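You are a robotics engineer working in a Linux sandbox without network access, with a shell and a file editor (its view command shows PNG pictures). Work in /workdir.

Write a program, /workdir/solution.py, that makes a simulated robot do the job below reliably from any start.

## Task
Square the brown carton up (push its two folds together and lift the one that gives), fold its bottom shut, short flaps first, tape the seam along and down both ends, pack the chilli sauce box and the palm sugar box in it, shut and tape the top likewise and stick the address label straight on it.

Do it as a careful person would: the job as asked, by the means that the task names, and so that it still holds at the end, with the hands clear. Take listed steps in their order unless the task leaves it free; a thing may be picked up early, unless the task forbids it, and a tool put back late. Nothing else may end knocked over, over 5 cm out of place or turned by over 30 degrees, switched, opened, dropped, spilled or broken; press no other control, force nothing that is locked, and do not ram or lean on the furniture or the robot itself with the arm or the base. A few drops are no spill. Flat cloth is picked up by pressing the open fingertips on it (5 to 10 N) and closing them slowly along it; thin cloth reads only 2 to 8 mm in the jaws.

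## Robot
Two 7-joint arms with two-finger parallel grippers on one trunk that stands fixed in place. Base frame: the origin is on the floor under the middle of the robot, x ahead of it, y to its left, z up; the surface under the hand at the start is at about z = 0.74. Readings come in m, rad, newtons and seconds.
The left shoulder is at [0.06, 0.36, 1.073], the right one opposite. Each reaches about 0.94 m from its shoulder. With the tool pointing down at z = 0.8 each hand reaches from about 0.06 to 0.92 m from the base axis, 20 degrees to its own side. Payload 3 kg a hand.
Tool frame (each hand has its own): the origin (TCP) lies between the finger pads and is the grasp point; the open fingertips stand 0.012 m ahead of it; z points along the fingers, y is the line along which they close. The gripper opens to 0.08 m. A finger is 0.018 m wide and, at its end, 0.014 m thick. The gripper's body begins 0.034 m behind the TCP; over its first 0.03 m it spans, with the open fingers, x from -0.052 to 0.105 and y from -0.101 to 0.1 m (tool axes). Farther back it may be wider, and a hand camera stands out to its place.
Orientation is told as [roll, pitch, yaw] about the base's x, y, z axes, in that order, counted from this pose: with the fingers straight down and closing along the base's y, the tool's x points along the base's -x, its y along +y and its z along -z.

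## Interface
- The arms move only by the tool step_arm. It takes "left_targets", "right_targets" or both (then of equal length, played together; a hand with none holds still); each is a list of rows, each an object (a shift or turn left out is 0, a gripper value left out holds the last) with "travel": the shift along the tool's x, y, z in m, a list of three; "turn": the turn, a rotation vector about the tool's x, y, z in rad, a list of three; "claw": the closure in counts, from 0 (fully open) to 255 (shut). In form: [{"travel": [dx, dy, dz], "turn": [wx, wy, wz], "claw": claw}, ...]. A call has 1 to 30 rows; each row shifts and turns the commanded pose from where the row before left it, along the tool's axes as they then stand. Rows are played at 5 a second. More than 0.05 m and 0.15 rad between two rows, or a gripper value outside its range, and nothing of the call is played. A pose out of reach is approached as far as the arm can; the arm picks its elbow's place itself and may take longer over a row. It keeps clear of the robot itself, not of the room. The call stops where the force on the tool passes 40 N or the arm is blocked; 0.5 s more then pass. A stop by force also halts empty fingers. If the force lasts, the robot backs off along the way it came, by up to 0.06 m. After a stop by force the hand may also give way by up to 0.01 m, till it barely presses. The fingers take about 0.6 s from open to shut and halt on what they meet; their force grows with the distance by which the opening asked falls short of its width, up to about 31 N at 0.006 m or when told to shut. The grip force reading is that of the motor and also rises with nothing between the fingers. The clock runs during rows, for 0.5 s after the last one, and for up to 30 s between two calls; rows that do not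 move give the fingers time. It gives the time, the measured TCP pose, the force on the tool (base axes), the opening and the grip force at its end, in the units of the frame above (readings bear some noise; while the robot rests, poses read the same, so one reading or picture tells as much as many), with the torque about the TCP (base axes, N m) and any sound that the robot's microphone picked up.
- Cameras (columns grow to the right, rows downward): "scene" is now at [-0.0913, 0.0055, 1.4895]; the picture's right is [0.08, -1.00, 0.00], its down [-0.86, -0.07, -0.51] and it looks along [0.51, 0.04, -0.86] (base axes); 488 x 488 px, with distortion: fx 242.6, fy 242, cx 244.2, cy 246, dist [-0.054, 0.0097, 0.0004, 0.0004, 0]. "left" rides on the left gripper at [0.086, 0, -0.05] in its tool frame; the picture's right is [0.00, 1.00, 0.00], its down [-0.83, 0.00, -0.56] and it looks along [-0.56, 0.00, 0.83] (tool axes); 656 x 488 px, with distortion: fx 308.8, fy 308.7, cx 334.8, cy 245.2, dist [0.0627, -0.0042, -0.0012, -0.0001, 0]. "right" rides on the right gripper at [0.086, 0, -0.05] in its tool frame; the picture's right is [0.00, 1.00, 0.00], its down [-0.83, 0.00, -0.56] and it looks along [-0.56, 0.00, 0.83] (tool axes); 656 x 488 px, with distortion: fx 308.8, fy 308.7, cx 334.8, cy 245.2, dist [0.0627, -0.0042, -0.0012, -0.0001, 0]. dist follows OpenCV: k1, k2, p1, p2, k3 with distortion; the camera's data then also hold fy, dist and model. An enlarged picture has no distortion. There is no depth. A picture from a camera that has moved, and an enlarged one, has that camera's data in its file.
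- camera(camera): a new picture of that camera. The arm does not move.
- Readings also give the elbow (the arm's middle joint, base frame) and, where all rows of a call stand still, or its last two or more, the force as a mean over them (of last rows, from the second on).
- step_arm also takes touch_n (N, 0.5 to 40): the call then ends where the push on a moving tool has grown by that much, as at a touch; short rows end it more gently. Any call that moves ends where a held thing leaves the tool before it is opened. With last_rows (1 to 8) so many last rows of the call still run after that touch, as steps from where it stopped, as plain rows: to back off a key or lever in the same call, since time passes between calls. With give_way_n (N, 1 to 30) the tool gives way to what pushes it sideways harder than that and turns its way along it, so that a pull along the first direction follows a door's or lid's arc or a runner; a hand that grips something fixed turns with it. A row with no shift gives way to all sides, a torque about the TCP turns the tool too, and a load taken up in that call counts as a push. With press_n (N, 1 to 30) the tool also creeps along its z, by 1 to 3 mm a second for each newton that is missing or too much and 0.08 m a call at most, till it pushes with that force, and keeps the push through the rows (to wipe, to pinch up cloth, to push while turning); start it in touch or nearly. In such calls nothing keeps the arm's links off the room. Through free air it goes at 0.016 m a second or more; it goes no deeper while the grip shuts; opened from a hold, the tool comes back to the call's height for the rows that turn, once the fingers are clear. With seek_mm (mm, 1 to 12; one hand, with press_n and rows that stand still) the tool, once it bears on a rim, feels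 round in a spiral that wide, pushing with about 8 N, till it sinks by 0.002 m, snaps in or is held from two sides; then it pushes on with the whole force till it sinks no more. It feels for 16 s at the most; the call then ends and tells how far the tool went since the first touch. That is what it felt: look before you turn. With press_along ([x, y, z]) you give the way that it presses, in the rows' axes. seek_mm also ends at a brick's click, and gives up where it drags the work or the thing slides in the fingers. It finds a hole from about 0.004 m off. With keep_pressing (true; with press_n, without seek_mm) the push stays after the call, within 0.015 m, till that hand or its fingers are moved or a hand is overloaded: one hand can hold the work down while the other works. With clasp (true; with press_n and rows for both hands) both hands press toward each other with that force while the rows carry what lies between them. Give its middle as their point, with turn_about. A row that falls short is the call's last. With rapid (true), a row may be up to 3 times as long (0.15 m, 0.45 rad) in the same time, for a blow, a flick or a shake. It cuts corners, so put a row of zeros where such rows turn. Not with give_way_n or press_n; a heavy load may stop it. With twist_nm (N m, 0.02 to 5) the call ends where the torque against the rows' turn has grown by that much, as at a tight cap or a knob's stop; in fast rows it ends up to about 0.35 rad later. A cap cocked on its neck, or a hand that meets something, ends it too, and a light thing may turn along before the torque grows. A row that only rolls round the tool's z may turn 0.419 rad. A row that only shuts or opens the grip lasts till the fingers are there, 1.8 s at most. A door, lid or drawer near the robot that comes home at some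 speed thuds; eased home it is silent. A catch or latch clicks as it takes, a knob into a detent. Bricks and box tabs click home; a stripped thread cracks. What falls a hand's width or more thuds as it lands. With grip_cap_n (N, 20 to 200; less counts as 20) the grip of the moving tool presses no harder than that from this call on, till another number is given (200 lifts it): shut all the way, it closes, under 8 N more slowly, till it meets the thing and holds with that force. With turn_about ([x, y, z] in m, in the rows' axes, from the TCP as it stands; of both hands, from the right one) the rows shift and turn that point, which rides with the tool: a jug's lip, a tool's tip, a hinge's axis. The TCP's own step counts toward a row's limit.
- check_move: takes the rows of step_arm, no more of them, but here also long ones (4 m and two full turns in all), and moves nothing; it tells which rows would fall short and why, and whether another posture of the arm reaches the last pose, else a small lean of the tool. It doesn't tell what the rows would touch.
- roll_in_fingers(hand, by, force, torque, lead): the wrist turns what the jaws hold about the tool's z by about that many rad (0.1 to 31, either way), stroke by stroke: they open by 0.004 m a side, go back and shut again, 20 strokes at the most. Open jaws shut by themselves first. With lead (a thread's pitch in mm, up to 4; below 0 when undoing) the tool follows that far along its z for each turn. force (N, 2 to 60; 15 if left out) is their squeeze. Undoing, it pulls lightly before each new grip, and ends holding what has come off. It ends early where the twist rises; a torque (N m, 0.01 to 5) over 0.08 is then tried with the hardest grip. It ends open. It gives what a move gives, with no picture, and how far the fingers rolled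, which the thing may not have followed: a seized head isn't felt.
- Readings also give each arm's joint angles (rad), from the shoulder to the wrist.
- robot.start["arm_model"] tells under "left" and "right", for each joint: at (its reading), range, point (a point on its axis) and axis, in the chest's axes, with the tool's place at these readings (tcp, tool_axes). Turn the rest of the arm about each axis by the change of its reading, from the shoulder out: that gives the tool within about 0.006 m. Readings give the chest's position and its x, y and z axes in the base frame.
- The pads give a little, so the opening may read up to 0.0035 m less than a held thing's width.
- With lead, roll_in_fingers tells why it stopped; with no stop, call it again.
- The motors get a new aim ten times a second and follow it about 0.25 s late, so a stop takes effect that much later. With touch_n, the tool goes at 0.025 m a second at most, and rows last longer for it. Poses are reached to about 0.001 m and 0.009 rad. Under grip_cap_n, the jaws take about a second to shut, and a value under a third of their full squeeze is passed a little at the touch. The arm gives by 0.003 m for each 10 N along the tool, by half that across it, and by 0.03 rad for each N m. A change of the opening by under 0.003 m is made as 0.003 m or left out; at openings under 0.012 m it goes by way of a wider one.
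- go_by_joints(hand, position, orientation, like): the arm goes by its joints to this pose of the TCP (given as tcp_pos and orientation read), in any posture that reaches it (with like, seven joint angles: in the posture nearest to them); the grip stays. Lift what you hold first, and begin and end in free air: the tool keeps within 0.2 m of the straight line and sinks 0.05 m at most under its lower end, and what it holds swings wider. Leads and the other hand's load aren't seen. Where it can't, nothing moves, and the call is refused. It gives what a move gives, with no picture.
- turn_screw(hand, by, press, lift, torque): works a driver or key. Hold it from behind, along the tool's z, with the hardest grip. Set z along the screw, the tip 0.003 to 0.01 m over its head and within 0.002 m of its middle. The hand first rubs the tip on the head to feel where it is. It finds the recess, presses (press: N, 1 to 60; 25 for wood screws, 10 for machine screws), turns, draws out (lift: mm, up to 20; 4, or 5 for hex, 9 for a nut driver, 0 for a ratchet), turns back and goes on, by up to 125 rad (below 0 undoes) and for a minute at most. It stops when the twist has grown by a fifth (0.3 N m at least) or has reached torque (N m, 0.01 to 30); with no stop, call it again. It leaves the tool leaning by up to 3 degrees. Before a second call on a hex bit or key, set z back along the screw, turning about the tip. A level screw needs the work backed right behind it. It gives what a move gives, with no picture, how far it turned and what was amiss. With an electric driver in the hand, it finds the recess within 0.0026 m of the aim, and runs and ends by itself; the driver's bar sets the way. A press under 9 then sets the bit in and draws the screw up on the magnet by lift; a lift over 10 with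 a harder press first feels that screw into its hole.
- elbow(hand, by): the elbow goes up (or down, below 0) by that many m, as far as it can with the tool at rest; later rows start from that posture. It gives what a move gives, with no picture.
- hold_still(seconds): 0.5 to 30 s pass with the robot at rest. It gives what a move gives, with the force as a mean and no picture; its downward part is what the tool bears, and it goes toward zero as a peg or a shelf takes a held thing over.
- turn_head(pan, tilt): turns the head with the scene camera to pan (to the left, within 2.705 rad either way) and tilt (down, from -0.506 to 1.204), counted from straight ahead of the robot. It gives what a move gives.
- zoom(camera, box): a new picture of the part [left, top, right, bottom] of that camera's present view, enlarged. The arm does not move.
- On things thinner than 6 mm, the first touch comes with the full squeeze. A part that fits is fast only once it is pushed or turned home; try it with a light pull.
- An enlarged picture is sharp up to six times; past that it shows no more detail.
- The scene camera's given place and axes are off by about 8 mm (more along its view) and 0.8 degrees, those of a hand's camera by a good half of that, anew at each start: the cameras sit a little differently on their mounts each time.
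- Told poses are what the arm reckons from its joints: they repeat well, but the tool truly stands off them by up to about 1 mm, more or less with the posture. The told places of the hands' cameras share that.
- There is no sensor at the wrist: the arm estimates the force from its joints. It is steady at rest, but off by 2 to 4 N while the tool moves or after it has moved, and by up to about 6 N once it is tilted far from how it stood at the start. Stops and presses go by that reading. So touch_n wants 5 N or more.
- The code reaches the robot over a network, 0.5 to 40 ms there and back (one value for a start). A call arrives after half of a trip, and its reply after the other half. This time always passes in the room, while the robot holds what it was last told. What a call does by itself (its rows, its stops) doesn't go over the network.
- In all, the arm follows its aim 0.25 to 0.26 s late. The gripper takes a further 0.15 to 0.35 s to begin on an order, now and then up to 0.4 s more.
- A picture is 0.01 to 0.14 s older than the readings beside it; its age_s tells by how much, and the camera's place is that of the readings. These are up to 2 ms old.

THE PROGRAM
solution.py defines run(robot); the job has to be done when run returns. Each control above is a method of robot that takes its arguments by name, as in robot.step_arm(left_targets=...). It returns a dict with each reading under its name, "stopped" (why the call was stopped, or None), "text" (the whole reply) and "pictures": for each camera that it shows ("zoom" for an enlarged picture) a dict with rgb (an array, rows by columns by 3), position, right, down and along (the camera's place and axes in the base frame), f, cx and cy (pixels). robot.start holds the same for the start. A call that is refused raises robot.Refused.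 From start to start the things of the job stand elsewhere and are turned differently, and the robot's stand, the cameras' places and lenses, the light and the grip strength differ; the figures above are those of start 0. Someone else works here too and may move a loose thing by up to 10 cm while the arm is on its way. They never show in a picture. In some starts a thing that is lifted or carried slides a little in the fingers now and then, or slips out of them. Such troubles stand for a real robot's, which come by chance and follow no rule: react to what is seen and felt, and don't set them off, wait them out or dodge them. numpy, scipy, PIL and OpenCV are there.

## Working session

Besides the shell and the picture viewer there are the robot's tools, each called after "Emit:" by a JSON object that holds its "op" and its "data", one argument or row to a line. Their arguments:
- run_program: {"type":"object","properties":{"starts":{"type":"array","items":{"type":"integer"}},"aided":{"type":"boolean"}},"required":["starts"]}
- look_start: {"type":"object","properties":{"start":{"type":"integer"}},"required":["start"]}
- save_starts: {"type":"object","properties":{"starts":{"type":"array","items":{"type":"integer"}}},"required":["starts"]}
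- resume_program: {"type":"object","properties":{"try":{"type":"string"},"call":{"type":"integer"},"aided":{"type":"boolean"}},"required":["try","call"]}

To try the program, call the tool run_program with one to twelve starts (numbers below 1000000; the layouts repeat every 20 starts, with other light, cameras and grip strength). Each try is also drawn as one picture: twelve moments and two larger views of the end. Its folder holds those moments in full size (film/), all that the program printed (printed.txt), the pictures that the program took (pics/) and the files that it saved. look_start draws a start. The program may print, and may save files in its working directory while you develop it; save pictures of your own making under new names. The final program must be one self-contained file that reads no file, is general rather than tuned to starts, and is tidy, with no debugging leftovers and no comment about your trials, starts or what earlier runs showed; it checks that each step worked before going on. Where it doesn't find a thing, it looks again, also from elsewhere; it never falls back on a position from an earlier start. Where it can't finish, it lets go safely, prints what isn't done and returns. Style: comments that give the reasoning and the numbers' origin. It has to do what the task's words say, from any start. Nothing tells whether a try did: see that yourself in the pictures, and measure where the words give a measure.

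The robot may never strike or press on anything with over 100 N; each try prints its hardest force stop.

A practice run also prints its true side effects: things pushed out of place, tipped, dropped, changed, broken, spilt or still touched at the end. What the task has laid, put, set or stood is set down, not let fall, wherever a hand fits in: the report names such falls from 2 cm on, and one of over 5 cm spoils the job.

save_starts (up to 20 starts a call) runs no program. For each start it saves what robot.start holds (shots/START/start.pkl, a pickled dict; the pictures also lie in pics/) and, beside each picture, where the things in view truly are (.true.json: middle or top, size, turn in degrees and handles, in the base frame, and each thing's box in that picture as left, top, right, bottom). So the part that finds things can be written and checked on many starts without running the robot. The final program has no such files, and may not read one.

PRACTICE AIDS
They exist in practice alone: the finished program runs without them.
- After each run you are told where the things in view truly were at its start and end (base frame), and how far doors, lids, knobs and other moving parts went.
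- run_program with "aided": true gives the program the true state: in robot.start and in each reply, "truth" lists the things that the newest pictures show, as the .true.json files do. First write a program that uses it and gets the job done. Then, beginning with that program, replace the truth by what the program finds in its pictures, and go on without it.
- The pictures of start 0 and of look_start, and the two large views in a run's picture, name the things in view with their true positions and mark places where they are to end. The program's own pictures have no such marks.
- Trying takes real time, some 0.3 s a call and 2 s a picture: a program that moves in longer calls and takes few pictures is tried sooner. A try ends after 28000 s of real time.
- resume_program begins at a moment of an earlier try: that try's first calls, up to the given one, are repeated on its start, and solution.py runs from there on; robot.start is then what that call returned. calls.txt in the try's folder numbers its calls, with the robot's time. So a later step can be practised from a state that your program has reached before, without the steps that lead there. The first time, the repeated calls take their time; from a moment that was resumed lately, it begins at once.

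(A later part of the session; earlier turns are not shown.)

```bash
cd /workdir/dev; ls -la; cat mk.sh; cat core.py; cat carton.py
```

```text
total 96
drwxr-xr-x 2 agent agent 4096 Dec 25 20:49 .
drwxr-xr-x 8 agent agent 4096 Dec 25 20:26 ..
-rw-r--r-- 1 agent agent 4995 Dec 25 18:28 base.py
-rw-r--r-- 1 agent agent  880 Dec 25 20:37 boxes.py
-rw-r--r-- 1 agent agent 5903 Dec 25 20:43 carton.py
-rw-r--r-- 1 agent agent 6106 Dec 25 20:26 core.py
-rw-r--r-- 1 agent agent 1909 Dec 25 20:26 dbg.py
-rw-r--r-- 1 agent agent 3371 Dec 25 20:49 dry.py
-rw-r--r-- 1 agent agent 2184 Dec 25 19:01 e1.py
-rw-r--r-- 1 agent agent 3731 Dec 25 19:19 e2.py
-rw-r--r-- 1 agent agent 2585 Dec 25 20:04 e3.py
-rw-r--r-- 1 agent agent 5151 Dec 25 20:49 flaps.py
-rw-r--r-- 1 agent agent 1345 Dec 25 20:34 gun.py
-rw-r--r-- 1 agent agent 2266 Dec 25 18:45 kin.py
-rwxr-xr-x 1 agent agent  201 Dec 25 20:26 mk.sh
-rw-r--r-- 1 agent agent  595 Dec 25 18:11 mont.py
-rw-r--r-- 1 agent agent  604 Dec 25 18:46 sq.py
-rw-r--r-- 1 agent agent  491 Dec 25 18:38 sq17.py
-rw-r--r-- 1 agent agent  521 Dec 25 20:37 truth.py
-rw-r--r-- 1 agent agent 2325 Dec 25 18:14 vis.py
#!/bin/bash
# mk.sh files... -> solution.py
cd /workdir/dev; for f in "$@"; do cat $f; echo; echo; done > /workdir/solution.py; python3 -m py_compile /workdir/solution.py && wc -l /workdir/solution.py
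import cv2
import numpy as np
from scipy import ndimage, optimize
from scipy.spatial.transform import Rotation

X, Y, Z = np.eye(3)
HANDS = ("left", "right")
TABLE = 0.74
TIP = 0.012  # the fingertips stand this far ahead of the TCP
OPEN, SHUT = 0, 255


class Trouble(Exception):
    """A step did not come out as it should."""


class Slipped(Trouble):
    """The held thing left the fingers."""


# ---------------------------------------------------------------- geometry

def sin(degrees):
    return np.sin(np.radians(degrees))


def cos(degrees):
    return np.cos(np.radians(degrees))


def unit(v):
    return np.asarray(v, float) / np.linalg.norm(v)


def rot(axis, degrees):
    return Rotation.from_rotvec(unit(axis) * np.radians(degrees)).as_matrix()


def wrap(degrees, period=360):
    return (degrees + period / 2) % period - period / 2


def at_height(p, z):
    return np.array([p[0], p[1], z])


def down(yaw=0):
    """Fingers straight down; at yaw 0 they close along y and the camera is on the robot's side."""
    return rot(Z, yaw) @ np.diag([-1.0, 1.0, -1.0])


def leaning(outward, lean):
    """Wrist leant `lean` degrees toward the level direction `outward`, camera on that side."""
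    z = -cos(lean) * Z - sin(lean) * outward
    x = cos(lean) * outward - sin(lean) * Z
    return np.column_stack([x, np.cross(z, x), z])


def claw(opening):
    return int(round(255 * (1 - opening / 0.08)))


class Place:
    """A spot on the table with a heading: local x and y are shifted and turned, z stays the height."""

    def __init__(self, x, y, yaw=0.0):
        self.origin = np.array([x, y, 0.0])
        self.yaw = yaw
        self.axes = rot(Z, yaw)

    def __call__(self, *p):
        return self.origin + self.axes @ np.ravel(p)

    def local(self, p):
        return (np.asarray(p) - self.origin) @ self.axes

    def way(self, poses):
        return [(self(p), self.axes @ R, *rest) for p, R, *rest in poses]

    def __repr__(self):
        return f"({self.origin[0]:.4f}, {self.origin[1]:.4f}, {self.yaw:.1f} deg)"


# ---------------------------------------------------------------- motion

class Arms:
    """Turns poses in the base frame into the relative rows of step_arm."""

    def __init__(self, robot):
        self.robot = robot
        self.reading = robot.start
        self.aim = {hand: self.pose(hand) for hand in HANDS}

    def pose(self, hand):
        turn = Rotation.from_euler("xyz", self.reading[hand + "_orientation"]).as_matrix()
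        return np.array(self.reading[hand + "_tcp_pos"]), turn @ down()

    def force(self, hand):
        return np.array(self.reading[hand + "_contact_force"])

    def width(self, hand):
        return self.reading[hand + "_width"]

    def move(self, left=None, right=None, step=0.045, turn=0.14, **options):
        """Go through the poses (position, axes[, claw]) in straight lines, both hands in step.

        `step` (m) and `turn` (rad) are the longest row, at 5 rows a second.  Returns True where
        an asked-for touch ended the move; any other stop, or falling short, raises Trouble.
        """
        ways = {hand: way if isinstance(way, list) else [way]
                for hand, way in zip(HANDS, (left, right)) if way is not None}
        rows = {hand: [] for hand in ways}
        poses = {hand: [self.aim[hand]] for hand in ways}
        for goals in zip(*ways.values()):
            legs = []
            for hand, goal in zip(ways, goals):
                p, R = poses[hand][-1]
                legs.append((hand, p, R, goal[0] - p, Rotation.from_matrix(R.T @ goal[1]).as_rotvec(), goal[2:]))
            count = max(max(np.linalg.norm(leg[3]) / step, np.linalg.norm(leg[4]) / turn) for leg in legs)
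            count = max(1, int(np.ceil(count - 1e-6)))
            for hand, p, R, shift, spin, closure in legs:
                for i in range(1, count + 1):
                    row = {"travel": (poses[hand][-1][1].T @ shift / count).tolist(), "turn": (spin / count).tolist()}
                    if closure and i == 1:
                        row["claw"] = int(closure[0])
                    rows[hand].append(row)
                    poses[hand].append((p + shift * i / count, R @ Rotation.from_rotvec(spin * i / count).as_matrix()))
        total = len(next(iter(rows.values())))
        for first in range(0, total, 30):
            self.reading = self.robot.step_arm(
                **{hand + "_targets": rows[hand][first:first + 30] for hand in ways}, **options)
            stopped = self.reading["stopped"]
            for hand in ways:
                self.aim[hand] = poses[hand][min(first + 30, total)]
            short = [hand for hand in ways if self.fell_short(hand)]
            for hand in (ways if stopped else short):
                self.aim[hand] = self.pose(hand)
            if stopped and "left the tool" in stopped:
                raise Slipped(stopped)
            if stopped and "touch_n" in options:
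                return True
            if stopped or short:
                raise Trouble(stopped or f"the {short[0]} arm fell short of its aim")
        return False

    def fell_short(self, hand):
        # The arm gives 0.3 mm for each newton and 0.03 rad for each N m; twice that is allowed for.
        (p, R), (aim_p, aim_R) = self.pose(hand), self.aim[hand]
        push = np.linalg.norm(self.force(hand))
        return (np.linalg.norm(p - aim_p) > 0.004 + 0.0006 * push
                or Rotation.from_matrix(R.T @ aim_R).magnitude() > 0.05 + 0.005 * push)

    def go(self, hand, way, **options):
        return self.move(**{hand: way}, **options)

    def shifted(self, hand, by, *closure):
        p, R = self.aim[hand]
        return (p + by, R, *closure)

    def shift(self, hand, by, **options):
        return self.go(hand, self.shifted(hand, by), **options)

    def grip(self, hand, closure, **options):
        self.reading = self.robot.step_arm(**{hand + "_targets": [{"claw": int(closure)}]}, **options)
        return self.width(hand)

    def rest(self, seconds=0.5):
        self.reading = self.robot.hold_still(seconds=seconds)
# ---------------------------------------------------------------- carton
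# In the carton's place, y runs along the seam to the left and x away from the robot.
HALF_LONG, HALF_WIDE = 0.122, 0.087  # to the middle of the board, which is 4 mm thick
BOARD = 0.002                        # half that thickness
WALL, FLAP = 0.101, 0.086
RIM_BOTTOM_UP = TABLE + FLAP + WALL  # height of the long flaps' creases; the short flaps' lie a board lower
RIM_UPRIGHT = TABLE + 0.004 + WALL
REST = {"left": (np.array([0.42, 0.33, 1.08]), down()), "right": (np.array([0.45, -0.50, 1.08]), down())}


def fold_hands(hinge, short_up, long_up, squeeze, leans, overlap, lift=0.0):
    """Both hands at the two folds of the sleeve, whose lower walls rise from the crease at `hinge`.

    Each fold bears on the inner side of a pair of fingers, `overlap` above their tips.
    """
    long_out, short_out = rot(X, long_up) @ -Z, rot(X, -short_up) @ -Z
    crease = (TABLE + lift + 2 * BOARD * cos(min(short_up, long_up))) * Z
    folds = (crease + 0.24 * rot(X, long_up) @ Y, crease - 0.17 * rot(X, -short_up) @ Y)
    across = unit(folds[0] - folds[1])
    poses = []
    for side, fold, lean in zip((1, -1), folds, leans):
        R = leaning(side * Y, lean)
        # The creases lie on the board's inner face; the finger meets the outer edge of one of the two walls.
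        edge = fold + 2 * BOARD * max(side * long_out, -side * short_out, key=lambda out: out @ R[:, 0])
        p = edge - side * across * squeeze / 2 - R @ (-0.009, 0, TIP - overlap)
        p[2] = max(p[2], TABLE + 0.0015 + TIP * cos(lean) + 0.009 * abs(sin(lean)))
        poses += hinge.way([(p, R, claw(0.06))])
    return poses


# Rise of the short and the long wall (deg), squeeze (m), the hands' leans (deg), overlap (m), lift (m) and
# share of the way to the work place.  Once the left fold is up, the two folds are kept level, so that the
# push runs square to the fingers.  The creases spring back, so they are bent on to 132 degrees (they lock
# at 135) before the long wall is laid down.  The left hand leans just enough to clear the wall above it.
SQUARING = (
    (0, 5, 0.014, (-5, -3), 0.007, 0, 0), (0, 15, 0.012, (0, -3), 0.007, 0, 0), (0, 30, 0.010, (0, -3), 0.007, 0, 0),
    (12, 32, 0.008, (3, 0), 0.008, 0, 0), (25, 33, 0.006, (5, 3), 0.010, 0, 0), (36, 33, 0.004, (7, 5), 0.011, 0, 0),
    (44, 34, 0.004, (9, 5), 0.011, 0.003, 0), (54, 37, 0.004, (13, 5), 0.011, 0.003, 0.5),
    (64, 40, 0.004, (19, 5), 0.011, 0.003, 1), (75, 43, 0.004, (28, 5), 0.011, 0, 1), (86, 46, 0.003, (38, 5), 0.011, 0, 1),
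    (86, 28, 0.002, (38, 5), 0.009, 0, 1), (87, 14, 0.001, (34, 5), 0.007, 0, 1), (88, 5, 0, (30, 5), 0.005, 0, 1))


def square_up(arms, hinge, work):
    """Push the folds together and lift the left one; ends with the sleeve on its long wall at `work`."""
    wide = fold_hands(hinge, 0, 0, -0.016, (-5, -3), 0.008)
    for height, step in ((0.92, 0.045), (0.775, 0.045), (wide[0][0][2], 0.005)):
        arms.move(*[(at_height(p, height), R, c) for p, R, c in wide], step=step)
    arms.move(*fold_hands(hinge, 0, 0, 0.014, (-5, -3), 0.008), step=0.003); show(arms,'squeezed')
    end = work(0, -0.12, 0)
    for *shape, share in SQUARING:
        spot = hinge.origin + share * (end - hinge.origin)
        arms.move(*fold_hands(Place(*spot[:2], hinge.yaw + share * (work.yaw - hinge.yaw)), *shape), step=0.01)
        show(arms,shape[:2])
        if shape[0] in (36,64,86): pk(arms)
    along = work.axes @ Y
    arms.move([arms.shifted("left", 0.02 * along), arms.shifted("left", 0.03 * along + 0.08 * Z)],
              [arms.shifted("right", -0.03 * along), arms.shifted("right", -0.08 * along)], step=0.02)


def clasp_hands(place, point, roll, lean, gap):
    """Both hands with their spread fingertips on the end walls at `point` = (x, z).

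    At roll 0 the cameras point down, at 90 toward the robot, at 180 up; `lean` swings the wrists
    toward the cameras' side, about the line through the fingertips.
    """
    poses = []
    for side in (1, -1):
        R = rot(Y, roll) @ leaning(side * Y, 90 + lean)
        reach = TIP * cos(lean) + 0.009 * abs(sin(lean))
        tip = np.array([point[0], side * (HALF_LONG + BOARD + gap + reach - TIP * cos(lean)), point[1]])
        poses += place.way([(tip - TIP * R[:, 2], R, claw(0.045))])
    return poses


def tip_over(arms, start, end, outline, point, rolls, leans):
    """Clasp the carton by its end walls at `point`, turn its near side up and set it down at `end`.

    `outline` is (half depth, height) of the carton as it stands.
    """
    corners = np.array([(x - point[0], 0, z - point[1]) for x in (-outline[0], outline[0])
                        for z in (TABLE, TABLE + outline[1])])
    clear = clasp_hands(start, point, rolls[0], leans[0], 0.05)
    arms.move(*clear)
    arms.move(*clasp_hands(start, point, rolls[0], leans[0], 0.004), step=0.01)
    arms.move(*clasp_hands(start, point, rolls[0], leans[0], -0.004), step=0.002); show(arms,'clasp')
    last_x = -(rot(Y, rolls[1] - rolls[0]) @ corners.mean(0))[0]
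    ways = []
    for share in np.linspace(0, 1, 1 + round(abs(rolls[1] - rolls[0]) / 7.5)):
        roll = share * (rolls[1] - rolls[0])
        height = TABLE - min((corners @ rot(Y, roll).T)[:, 2])
        spot = start.origin + share * (end.origin - start.origin)
        place = Place(*spot[:2], start.yaw + share * (end.yaw - start.yaw))
        x, lean = point[0] + share * (last_x - point[0]), leans[0] + share * (leans[1] - leans[0])
        ways.append(clasp_hands(place, (x, height + 0.015), rolls[0] + roll, lean, -0.004))
    arms.move(*map(list, zip(*ways)), step=0.015); show(arms,'turned'); pk(arms,'air')
    arms.move(*clasp_hands(end, (last_x, height - 0.001), rolls[1], leans[1], -0.004), step=0.003); show(arms,'down')
    arms.move(*clasp_hands(end, (last_x, height), rolls[1], leans[1], 0.03), step=0.005)
```

```bash
cd /workdir/dev; cat flaps.py gun.py boxes.py dbg.py truth.py; cat /tmp/x.py; cat /tmp/d.py
```

```text
# ---------------------------------------------------------------- flaps
def on_flap(crease, inward, angle, reach, R, span=(-0.014, 0.014), face=1):
    """The pose in which a fingertip bears on a flap that stands `angle` inward of upright.

    The tip lies `reach` from the crease, on the flap's outer face (1) or its inner one (-1);
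    `span` is where the tip is along the tool's y (shut fingers, if left out).
    """
    corners = np.array([(x, y, TIP) for x in (-0.009, 0.009) for y in span]) @ R.T
    along = cos(angle) * Z + sin(angle) * inward
    normal = face * (sin(angle) * Z - cos(angle) * inward)
    sideways = np.cross(along, normal)
    tip = corners.mean(0)
    return (crease + (reach - tip @ along) * along - (tip @ sideways) * sideways
            + (BOARD - (corners @ normal).min()) * normal, R)


def raised(pose, by, *closure):
    return (pose[0] + by * Z, pose[1], *closure)


def spread(arms, carton, rim):
    """Bend both long flaps outward, so that a hand has room between them; they spring back halfway.

    The empty carton weighs 1 N, so both go at once and the pushes cancel.  The hands lean apart
    diagonally, which keeps the left wrist from under the right forearm.
    """
    ways = [carton.way([on_flap(np.array([side * HALF_WIDE, 0, rim]), -side * X, angle, reach, R, face=-1)
                        for angle, reach in ((16, 0.072), (0, 0.07), (-20, 0.068), (-40, 0.066), (-65, 0.064), (-90, 0.062))])
            for side, R in ((-1, leaning(rot(Z, -60) @ -X, 28)), (1, leaning(rot(Z, -45) @ X, 20)))]
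    arms.move(*[[raised(way[0], 0.07, SHUT), way[0]] for way in ways])
    arms.move(*[way[1:] for way in ways], step=0.01); show(arms,'out'); pk(arms)
    arms.move(*[[way[-2], way[-3], raised(way[-3], 0.08)] for way in ways], step=0.025)


def shut_flaps(arms, carton, rim):
    """Fold the short flaps, then the near and the far long one; ends with the left hand holding these two."""
    # The short flaps go in together, so that the pushes cancel.  The right hand's open fingers end on both;
    # it stands 35 mm beyond the seam with its camera over the spread flap, to leave room for the near flap.
    low = rim - 2 * BOARD
    left = [on_flap(np.array([-0.01, HALF_LONG, low]), -Y, angle, reach, leaning(Y, 70))
            for angle, reach in ((-14, 0.07), (0, 0.068), (15, 0.063), (35, 0.055), (60, 0.045), (80, 0.037), (90, 0.033), (90, 0.033), (90, 0.033))]
    right = [on_flap(np.array([0.035, -HALF_LONG, low]), Y, angle, reach, down(180), span=(0.040, 0.054))
             for angle, reach in ((-14, 0.074), (0, 0.072), (14, 0.071), (28, 0.07), (40, 0.07), (50, 0.07), (60, 0.07), (75, 0.072), (90, 0.075))]
    arms.move(carton.way([raised(left[0], 0.06, SHUT), left[0]]), carton.way([raised(right[0], 0.06, OPEN), right[0]]))
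    arms.move(carton.way(left[1:4]), carton.way(right[1:4]), step=0.008); show(arms,'35'); pk(arms)
    arms.move(carton.way(left[4:]), carton.way(right[4:]), step=0.008); show(arms,'shorts'); pk(arms)
    joints(arms,'left'); joints(arms,'right')

    # The near flap: the fingertip slides toward the crease as it pushes, which holds the carton down.
    R = leaning(rot(Z, -25) @ -X, 45)
    near = [on_flap(np.array([-HALF_WIDE, 0.035, rim]), X, angle, reach, R)
            for angle, reach in ((-62, 0.074), (-45, 0.073), (-22, 0.072), (0, 0.07), (20, 0.063), (42, 0.056), (65, 0.052), (90, 0.05))]
    clear = arms.shifted("left", carton.axes @ (0, 0.06, 0.04))
    arms.go("left", [clear] + carton.way([(np.array([-0.12, 0.2, rim + 0.12]), down(-40)), (np.array([-0.2, 0.12, rim + 0.12]), R), (near[0][0] + 0.035 * rot(Z, -25) @ -X + 0.03 * Z, R), near[0]]))
    arms.go("left", carton.way(near[1:6]), step=0.008); show(arms,'near 42'); pk(arms); joints(arms,'left')
    # Half shut, it already keeps the short flaps down, so the right hand can leave.
    arms.go("right", [arms.shifted("right", 0.09 * Z), *carton.way([(np.array([0.1, -0.08, rim + 0.12]), leaning(-Y, 10), claw(0.06))])])
    arms.go("left", carton.way(near[6:]), step=0.008); show(arms,'near 90'); pk(arms)

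    # The far flap is drawn in by the farther of two open fingers; the nearer one then lands on the near flap.
    R = leaning(-Y, 10)
    far = [on_flap(np.array([HALF_WIDE, -0.06, rim]), -X, angle, reach, R, span=(-0.044, -0.030))
           for angle, reach in ((-30, 0.076), (-15, 0.076), (0, 0.075), (20, 0.07), (45, 0.06), (70, 0.053), (90, 0.05))]
    behind = (np.array([HALF_WIDE + FLAP + 0.005, -0.06, rim + 0.04]) - R @ (0, -0.030, TIP), R)
    arms.go("right", carton.way([raised(behind, 0.06), behind]))
    arms.go("right", carton.way(far[:3]), step=0.008); show(arms,'far 0'); pk(arms)
    arms.go("right", carton.way(far[3:]), step=0.008); show(arms,'far 90'); pk(arms)

    R = leaning(Y, 15)
    hold = on_flap(np.array([0, 0.075, rim]), -X, 90, 0, R)
    arms.go("left", [arms.shifted("left", carton.axes @ (-0.02, 0.02, 0.04)), *carton.way([raised(hold, 0.04, claw(0.06)), raised(hold, 0.01)])])
    arms.go("left", carton.way([raised(hold, -0.002)]), step=0.004)
    arms.shift("right", carton.axes @ (0, -0.03, 0.08)); show(arms,'held'); pk(arms)
# ---------------------------------------------------------------- tape gun
# The gun's own axes: u from the handle to the roller, v across (it tapes toward -v), w up as it lies.
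GUN_MID = 0.769
GUN_GRIP = np.array([-0.095, -0.017, 0.005])
GUN_SLANT = 40
ROLLER = np.array([0.1415, -0.0495, 0.0])
GUN_TOE = np.array([0.1535, -0.0495, -0.029])


def gun_hand(point, where, axes, slant=GUN_SLANT):
    """The hand's pose that has the gun's `point` at `where`, with the gun's axes as given."""
    return where + axes @ (GUN_GRIP - point), axes @ rot(Y, -slant) @ down()


def raising_way(gun, heading):
    """From the gun lying at `gun` to upright, its toe on the table for as long as it would droop."""
    toe = gun(*GUN_TOE[:2], TABLE + 0.0005)
    pivot = np.array([min(toe[0], 0.64), toe[1], toe[2]])
    way = []
    for pitch, swing, slide, lift in ((0, 0, 0, 0), (10, 0, 0.2, 0), (20, 0, 0.45, 0), (30, 0, 0.7, 0), (40, 0, 1, 0),
                                      (48, 0.1, 1, 0), (55, 0.2, 1, 0), (61, 0.3, 1, 0), (66, 0.4, 1, 0), (70, 0.5, 1, 0.001),
                                      (76, 0.65, 1, 0.008), (83, 0.8, 1, 0.02), (90, 1, 1, 0.04)):
        axes = rot(Z, gun.yaw + swing * (heading + 180 - gun.yaw)) @ rot(Y, pitch)
        way.append(gun_hand(GUN_TOE, toe + slide * (pivot - toe) + lift * Z, axes))
    return way
# ---------------------------------------------------------------- boxes
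def box_hand(box, height, heading):
    """Fingers down across the box, at whichever of its two headings is nearer to `heading`."""
    return box(0, 0, height), down(heading + wrap(box.yaw - heading, 180))


def move_box(arms, box, top, spot):
    p, R = box_hand(box, top - 0.01, -20)
    arms.go("left", [(at_height(p, 0.93), R, OPEN), (p + 0.04 * Z, R)])
    arms.go("left", (p, R), step=0.015)
    arms.grip("left", SHUT); arms.rest(); show(arms,'gripped',['left'])
    arms.shift("left", 0.01*Z); arms.rest(); show(arms,'lifted',['left'])
    q, S = spot(0, 0, p[2]), rot(Z, wrap(spot.yaw - box.yaw, 180)) @ R
    arms.go("left", [(p + 0.07 * Z, R), (q + 0.07 * Z, S), (q + 0.01 * Z, S)], step=0.03)
    arms.go("left", (q, S), step=0.004)
    arms.grip("left", OPEN)
    arms.shift("left", 0.12 * Z)
# ---- debugging helpers
def _proj(pic,P):
    d=np.atleast_2d(P)-pic['position']
    x,y,z=d@pic['right'],d@pic['down'],d@pic['along']; x=x/z;y=y/z
    k=pic['dist'] if 'dist' in pic else [0]*5
    r2=x*x+y*y; f=1+k[0]*r2+k[1]*r2*r2
    return np.c_[pic['f']*x*f+pic['cx'],pic.get('fy',pic['f'])*y*f+pic['cy']]
_S={}
def snap(a,P=None,half=70,cam='scene'):
    if P is None: r=a.robot.camera(camera=cam)
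    else:
        if cam!='scene' or 'sc' not in _S: _S['sc' if cam=='scene' else 'h']=a.robot.camera(camera=cam)['pictures'][cam]
        base=_S['sc' if cam=='scene' else 'h']
        u,v=_proj(base,P)[0]; H,W=base['rgb'].shape[:2]
        u=np.clip(u,half,W-half); v=np.clip(v,half,H-half)
        r=a.robot.zoom(camera=cam,box=[int(u-half),int(v-half),int(u+half),int(v+half)])
    _S['T']={t['name']:t for t in r.get('truth',[])}
    return _S['T']
def show(a,tag='',hands=HANDS):
    print(tag,*[f"{h[0]}:{np.round(a.pose(h)[0],3)} F{np.round(a.force(h),1)} w{a.width(h)}" for h in hands],*[l for l in a.reading['text'].split('head pan')[-1].split('\n')[1:] if 'stops so far' not in l])
def joints(a,h): print(h,'q',np.round(a.reading[h+'_joint angles'],2),'elbow',np.round(a.reading[h+'_elbow'],2))
def pk(a,tag='',P=(0.55,-0.1,0.88),half=75):
    T=snap(a,np.array(P),half)
    s=' '.join('%s=%.0f'%(''.join(w[:2] for w in n.split()[2:4]),t['now']) for n,t in sorted(T.items()) if 'now' in t and 'carton' in n and (abs(t['now'])>2.5) and 'back wall' not in n and 'right wall' not in n)
    c=T.get('brown carton',{})
    print(tag,s,c.get('centre'),c.get('yaw'),c.get('tilt')); return T
CAM_P=np.array([0.086,0,-0.05]); CAM_A=unit([-0.56,0,0.83]); CAM_D=unit([-0.83,0,-0.56])
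def look_pose(target,direction,dist,right):
    a=unit(direction); r=np.array(right,float); r=unit(r-a*(r@a)); d=np.cross(a,r)
    R=np.c_[r,d,a]@np.c_[[0,1,0],CAM_D,CAM_A].T
    return np.array(target)-a*dist-R@CAM_P,R
# ---- truth-backed perception (development only)
def T_all(a):
    a.robot.turn_head(pan=-0.15,tilt=0.85); _S.pop('sc',None)
    return snap(a)
def see_flat(T):
    c=T['brown carton']; P=Place(*c['centre'][:2],c['yaw']+90); return Place(*P(0,-0.1185,0)[:2],P.yaw)
def see_box(T,n): t=T[n]; return Place(*t['centre'][:2],wrap(t['yaw'],180))
def see_standing(a,sign=1):
    T=pk(a,'carton'); t=T['brown carton']; yaw=wrap(t['yaw']+90-15,180)+15
    P=Place(*t['centre'][:2],yaw); return Place(*P(sign*0.087,0,0)[:2],yaw)
def run(robot):
    try: job(robot)
    except Trouble as e: print('TROUBLE',e)
def job(robot):
    a=Arms(robot); c=see_standing(a); print(c)
    spread(a,c,RIM_BOTTOM_UP); c=see_standing(a); print(c)
    shut_flaps(a,c,RIM_BOTTOM_UP)
def dry(a,work):
    a.move(*REST.values())
    square_up(a,Place(*(work(0,-0.12,0)[:2]+[0.03,0]),0),work)
    tip_over(a,work,work,(WALL/2+FLAP,0.178),(0,0.875),(90,180),(0,0))
    a.move([a.shifted('left',work.axes@(0,0.05,0.2)),(work(0,0.2,1.12),work.axes@down(0))],[a.shifted('right',work.axes@(0,-0.05,0.2)),(work(0,-0.2,1.12),work.axes@down(0))])
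    spread(a,work,RIM_BOTTOM_UP); shut_flaps(a,work,RIM_BOTTOM_UP)
    a.move([a.shifted('left',0.1*Z),(work(0,0.2,1.12),work.axes@down(0))],[a.shifted('right',0.1*Z),(work(0,-0.2,1.12),work.axes@down(0))])
    spread(a,work,RIM_UPRIGHT); shut_flaps(a,work,RIM_UPRIGHT)
```

```bash
cd /workdir/dev; cat dry.py kin.py vis.py mont.py; ls /workdir /workdir/runs
```

```text
"""kinematic dry run: python3 dry.py  (imports /workdir/solution.py; its dry(a,work) is played for several work places)"""
import sys,runpy,traceback; sys.path.insert(0,'/workdir/dev')
import numpy as np
from kin import ARM,Rot,R2rpy
def segd(a,b,c,d):
    t=np.linspace(0,1,8)[:,None]; P=a+t*(b-a); Q=c+t*(d-c)
    return np.linalg.norm(P[:,None]-Q[None],axis=2).min()
class Fake:
    def __init__(s):
        s.q={h:ARM[h].q0.copy() for h in ARM}; s.c={h:ARM[h].fk(s.q[h])[:2] for h in ARM}; s.log={}; s.w={h:.08 for h in ARM}; s.start=s.read()
    def read(s):
        r={'stopped':None,'text':'','t':0}
        for h in ARM:
            r.update({h+'_tcp_pos':s.c[h][0],h+'_orientation':R2rpy(s.c[h][1]),h+'_contact_force':[0,0,0],h+'_width':s.w[h],h+'_joint angles':s.q[h],h+'_elbow':ARM[h].fk(s.q[h])[2][3]})
        return r
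    def step_arm(s,left_targets=None,right_targets=None,**k):
        fr=[f for f in traceback.extract_stack() if f.filename.endswith('solution.py') and f.name not in('move','go','shift','grip')][-1]
        key=(fr.name,fr.lineno); T={'left':left_targets,'right':right_targets}
        n=len(left_targets or right_targets); acc=0
        for i in range(n):
            for h in ARM:
                if not T[h]: continue
                row=T[h][i]; p,R=s.c[h]
                tr,tu=np.array(row.get('travel',[0,0,0])),np.array(row.get('turn',[0,0,0.]))
                assert np.linalg.norm(tr)<=0.05 and np.linalg.norm(tu)<=0.15
                s.c[h]=(p+R@tr,R@Rot.from_rotvec(tu).as_matrix()); acc+=np.linalg.norm(tr)/0.05+np.linalg.norm(tu)/0.2
            if acc<1 and i<n-1: continue
            acc=0; L={}
            for h in ARM:
                if T[h]:
                    s.q[h],e=ARM[h].ik(*s.c[h],s.q[h],it=14,null=0.06); m=ARM[h].margin(s.q[h])
                    o=s.log.setdefault(key+(h,),[0,9,0,9,None]); o[0]=max(o[0],e)
                    if m.min()<o[1]: o[1]=m.min(); o[2]=m.argmin()+1; o[4]=s.q[h].copy()
                p,R,P,A=ARM[h].fk(s.q[h]); L[h]=[P[0],P[3],P[4],p-0.21*R[:,2],p-0.1*R[:,2]]
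            d=min(segd(L['left'][i],L['left'][i+1],L['right'][j],L['right'][j+1]) for i in range(4) for j in range(4))
            for h in ARM:
                if key+(h,) in s.log: s.log[key+(h,)][3]=min(s.log[key+(h,)][3],d)
        return s.read()
    def hold_still(s,**k): return s.read()
    def turn_head(s,**k): return s.read()
    def go_by_joints(s,hand,position,orientation,like=None):
        from base import rpy2R
        s.c[hand]=(np.array(position),rpy2R(orientation)); s.q[hand],e=ARM[hand].ik(*s.c[hand],np.array(like,float),it=60,null=0.0); 
        if e>1e-3: print('go_by_joints unreachable',e)
        return s.read()
def one(w):
    G=runpy.run_path('/workdir/solution.py'); g=G['dry'].__globals__
    for n in('show','pk','joints','snap','gk'): g[n]=lambda *a,**k:None
    f=Fake(); G['dry'](G['Arms'](f),G['Place'](*w)); out=[str(w)]
    for k,o in f.log.items():
        if o[0]>0.004 or o[1]<LIM or o[3]<0.15: out.append('   %s:%d %s err %.3f margin %.2f (q%d) gap %.2f q %s'%(*k,*o[:4],np.round(o[4],1)))
    return '\n'.join(out[:MAXN])
LIM=0.12; MAXN=7
if __name__=='__main__':
    from multiprocessing import Pool
    W=[eval(x) for x in sys.argv[1:]] or [(0.53,-0.08,15),(0.47,-0.08,15),(0.52,-0.25,15),(0.605,-0.11,15),(0.55,-0.25,15)]
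    for r in Pool(2).map(one,W): print(r)
import numpy as np, pickle, sys
sys.path.insert(0,'/workdir/dev')
from base import *
class Arm:
    def __init__(s,m,chest=np.array([0,0,1.073])):
        s.q0=np.array(m['at']); s.lim=np.array(m['range']); s.pt=np.array(m['point'])+chest
        s.ax=np.array([unit(a) for a in m['axis']]); s.tcp=np.array(m['tcp'])+chest; s.R=np.array(m['tool_axes']).T
        u,_,v=np.linalg.svd(s.R); s.R=u@v
    def fk(s,q):
        R=np.eye(3);t=np.zeros(3);P=[];A=[]
        Rs=Rot.from_rotvec(s.ax*(q-s.q0)[:,None]).as_matrix()
        for i in range(7):
            P.append(R@s.pt[i]+t);A.append(R@s.ax[i])
            t=t+R@(s.pt[i]-Rs[i]@s.pt[i]);R=R@Rs[i]
        return R@s.tcp+t,R@s.R,np.array(P),np.array(A)
    def ik(s,p,R,q,it=30,null=0.1):
        q=q.copy(); mid=s.lim.mean(1); half=(s.lim[:,1]-s.lim[:,0])/2
        for k in range(it):
            p0,Ra,P,A=s.fk(q)
            e=np.r_[p-p0,0.3*Rot.from_matrix(R@Ra.T).as_rotvec()]
            J=np.r_[np.cross(A,p0-P).T,0.3*A.T]
            Ji=J.T@np.linalg.inv(J@J.T+1e-4*np.eye(6))
            u=(q-mid)/half
            g=-null*u**5/half*(k<it-6)*3
            dq=Ji@e+(np.eye(7)-Ji@J)@g
            q=np.clip(q+dq*min(1,0.3/max(1e-9,np.abs(dq).max())),s.lim[:,0],s.lim[:,1])
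            if k>8 and np.linalg.norm(e)<1e-4 and np.abs(dq).max()<2e-3: break
        p0,Ra,P,A=s.fk(q)
        return q,np.linalg.norm(p-p0)+0.3*Rot.from_matrix(R@Ra.T).magnitude()
    def margin(s,q): return np.minimum(q-s.lim[:,0],s.lim[:,1]-q)
    def path(s,way,q=None,verbose=False):
        q=s.q0.copy() if q is None else q; p0,Ra,_,_=s.fk(q); worst=0; mm=np.ones(7)*9; out=[]
        for p,R in [w[:2] for w in way]:
            rv=Rot.from_matrix(Ra.T@R).as_rotvec(); n=int(max(np.linalg.norm(p-p0)/0.06,np.linalg.norm(rv)/0.25))+1; w=0
            for j in range(1,n+1):
                q,e=s.ik(p0+(p-p0)*j/n,Ra@Rot.from_rotvec(rv*j/n).as_matrix(),q); w=max(w,e); mm=np.minimum(mm,s.margin(q))
            p0,Ra=p,R; out.append((w,q.copy())); worst=max(worst,w)
            if verbose: print('  p',np.round(p,3),'err %.3f'%w,'q',np.round(q,2),'elbow',np.round(s.fk(q)[2][3],2))
        return worst,mm,out
D=pickle.load(open('/workdir/shots/4/start.pkl','rb'))
ARM={h:Arm(D['arm_model'][h]) for h in('left','right')}
import numpy as np, cv2, json, sys
from PIL import Image
sys.path.insert(0,'/workdir/dev')
from base import project
def load(f):
    p=json.load(open(f.replace('.png','.json')))
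    p={k:(np.array(v,float) if isinstance(v,list) else v) for k,v in p.items()}
    p['rgb']=np.array(Image.open(f).convert('RGB')); return p
def rect(pic,O,U,V,ur,vr,res=0.0005,grid=0.01):
    """image: columns = u, rows = -v"""
    us=np.arange(ur[0],ur[1],res); vs=np.arange(vr[1],vr[0],-res)
    uu,vv=np.meshgrid(us,vs)
    P=np.array(O)+uu.reshape(-1,1)*np.array(U)+vv.reshape(-1,1)*np.array(V)
    px=project(pic,P).astype(np.float32).reshape(*uu.shape,2)
    im=cv2.remap(pic['rgb'],px[...,0],px[...,1],cv2.INTER_CUBIC)
    if grid:
        ov=im.copy()
        for g in np.arange(np.ceil(ur[0]/grid)*grid,ur[1],grid):
            c=int(round((g-ur[0])/res)); cv2.line(ov,(c,0),(c,im.shape[0]),(0,255,255),1)
        for g in np.arange(np.ceil(vr[0]/grid)*grid,vr[1],grid):
            c=int(round((vr[1]-g)/res)); cv2.line(ov,(0,c),(im.shape[1],c),(0,255,255),1)
        im=cv2.addWeighted(im,.75,ov,.25,0)
        for g in np.arange(np.ceil(ur[0]/grid)*grid,ur[1],grid):
            c=int(round((g-ur[0])/res)); cv2.putText(im,'%d'%round(g*1000),(c-10,12),0,.35,(255,255,0))
        for g in np.arange(np.ceil(vr[0]/grid)*grid,vr[1],grid):
            c=int(round((vr[1]-g)/res)); cv2.putText(im,'%d'%round(g*1000),(0,c+4),0,.35,(255,255,0))
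    return im
def ray(pic,uv):
    K=np.array([[pic['f'],0,pic['cx']],[0,pic.get('fy',pic['f']),pic['cy']],[0,0,1]])
    x,y=cv2.undistortPoints(np.array([[uv]],float),K,np.array(pic['dist'] if 'dist' in pic else [0.]*5))[0,0]
    d=pic['right']*x+pic['down']*y+pic['along']; return d/np.linalg.norm(d)
def onz(pic,uv,z):
    d=ray(pic,uv); return pic['position']+d*(z-pic['position'][2])/d[2]
def tri(*obs):
    A=np.zeros((3,3));b=np.zeros(3)
    for pic,uv in obs:
        d=ray(pic,uv);M=np.eye(3)-np.outer(d,d);A+=M;b+=M@pic['position']
    return np.linalg.solve(A,b)
def save(ims,out='/tmp/m.png',axis=0):
    if axis==0:
        w=max(i.shape[1] for i in ims); ims=[np.pad(i,((0,4),(0,w-i.shape[1]),(0,0))) for i in ims]
    else:
        h=max(i.shape[0] for i in ims); ims=[np.pad(i,((0,h-i.shape[0]),(0,4),(0,0))) for i in ims]
    Image.fromarray(np.concatenate(ims,axis)).save(out)
import sys
from PIL import Image, ImageDraw
def mont(files,out='/tmp/m.png',cols=3,w=520):
    ims=[Image.open(f).convert('RGB') for f in files]
    ims=[i.resize((w,int(i.height*w/i.width)),Image.LANCZOS) for i in ims]
    h=max(i.height for i in ims); rows=(len(ims)+cols-1)//cols
    W=Image.new('RGB',(w*min(cols,len(ims)),h*rows))
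    for k,i in enumerate(ims):
        ImageDraw.Draw(i).text((3,3),files[k].split('/')[-1],fill=(255,0,255))
        W.paste(i,((k%cols)*w,(k//cols)*h))
    W.save(out)
if __name__=='__main__':
    mont(sys.argv[3:],cols=int(sys.argv[1]),w=int(sys.argv[2]))
/workdir:
__pycache__
dev
pics
runs
shots
solution.py
start0

/workdir/runs:
002_start4
003_start4
004_start4
005_start4
006_start3
007_start17
008_start17
009_start17
010_start17
011_start17
012_start17
013_start17
014_start17
015_start1
016_start1
017_start1
018_start1
019_start1
020_start1
021_start1
022_start1
023_start1
024_start1
025_start1
026_start1
027_start1
028_start1
029_start1
029_start2
029_start3
029_start4
029_start5
029_start6
030_start21
031_start21
032_start21
033_start21
034_start21
035_start21
036_start21
037_start21
038_start21
039_start21
040_start21
041_start21
```

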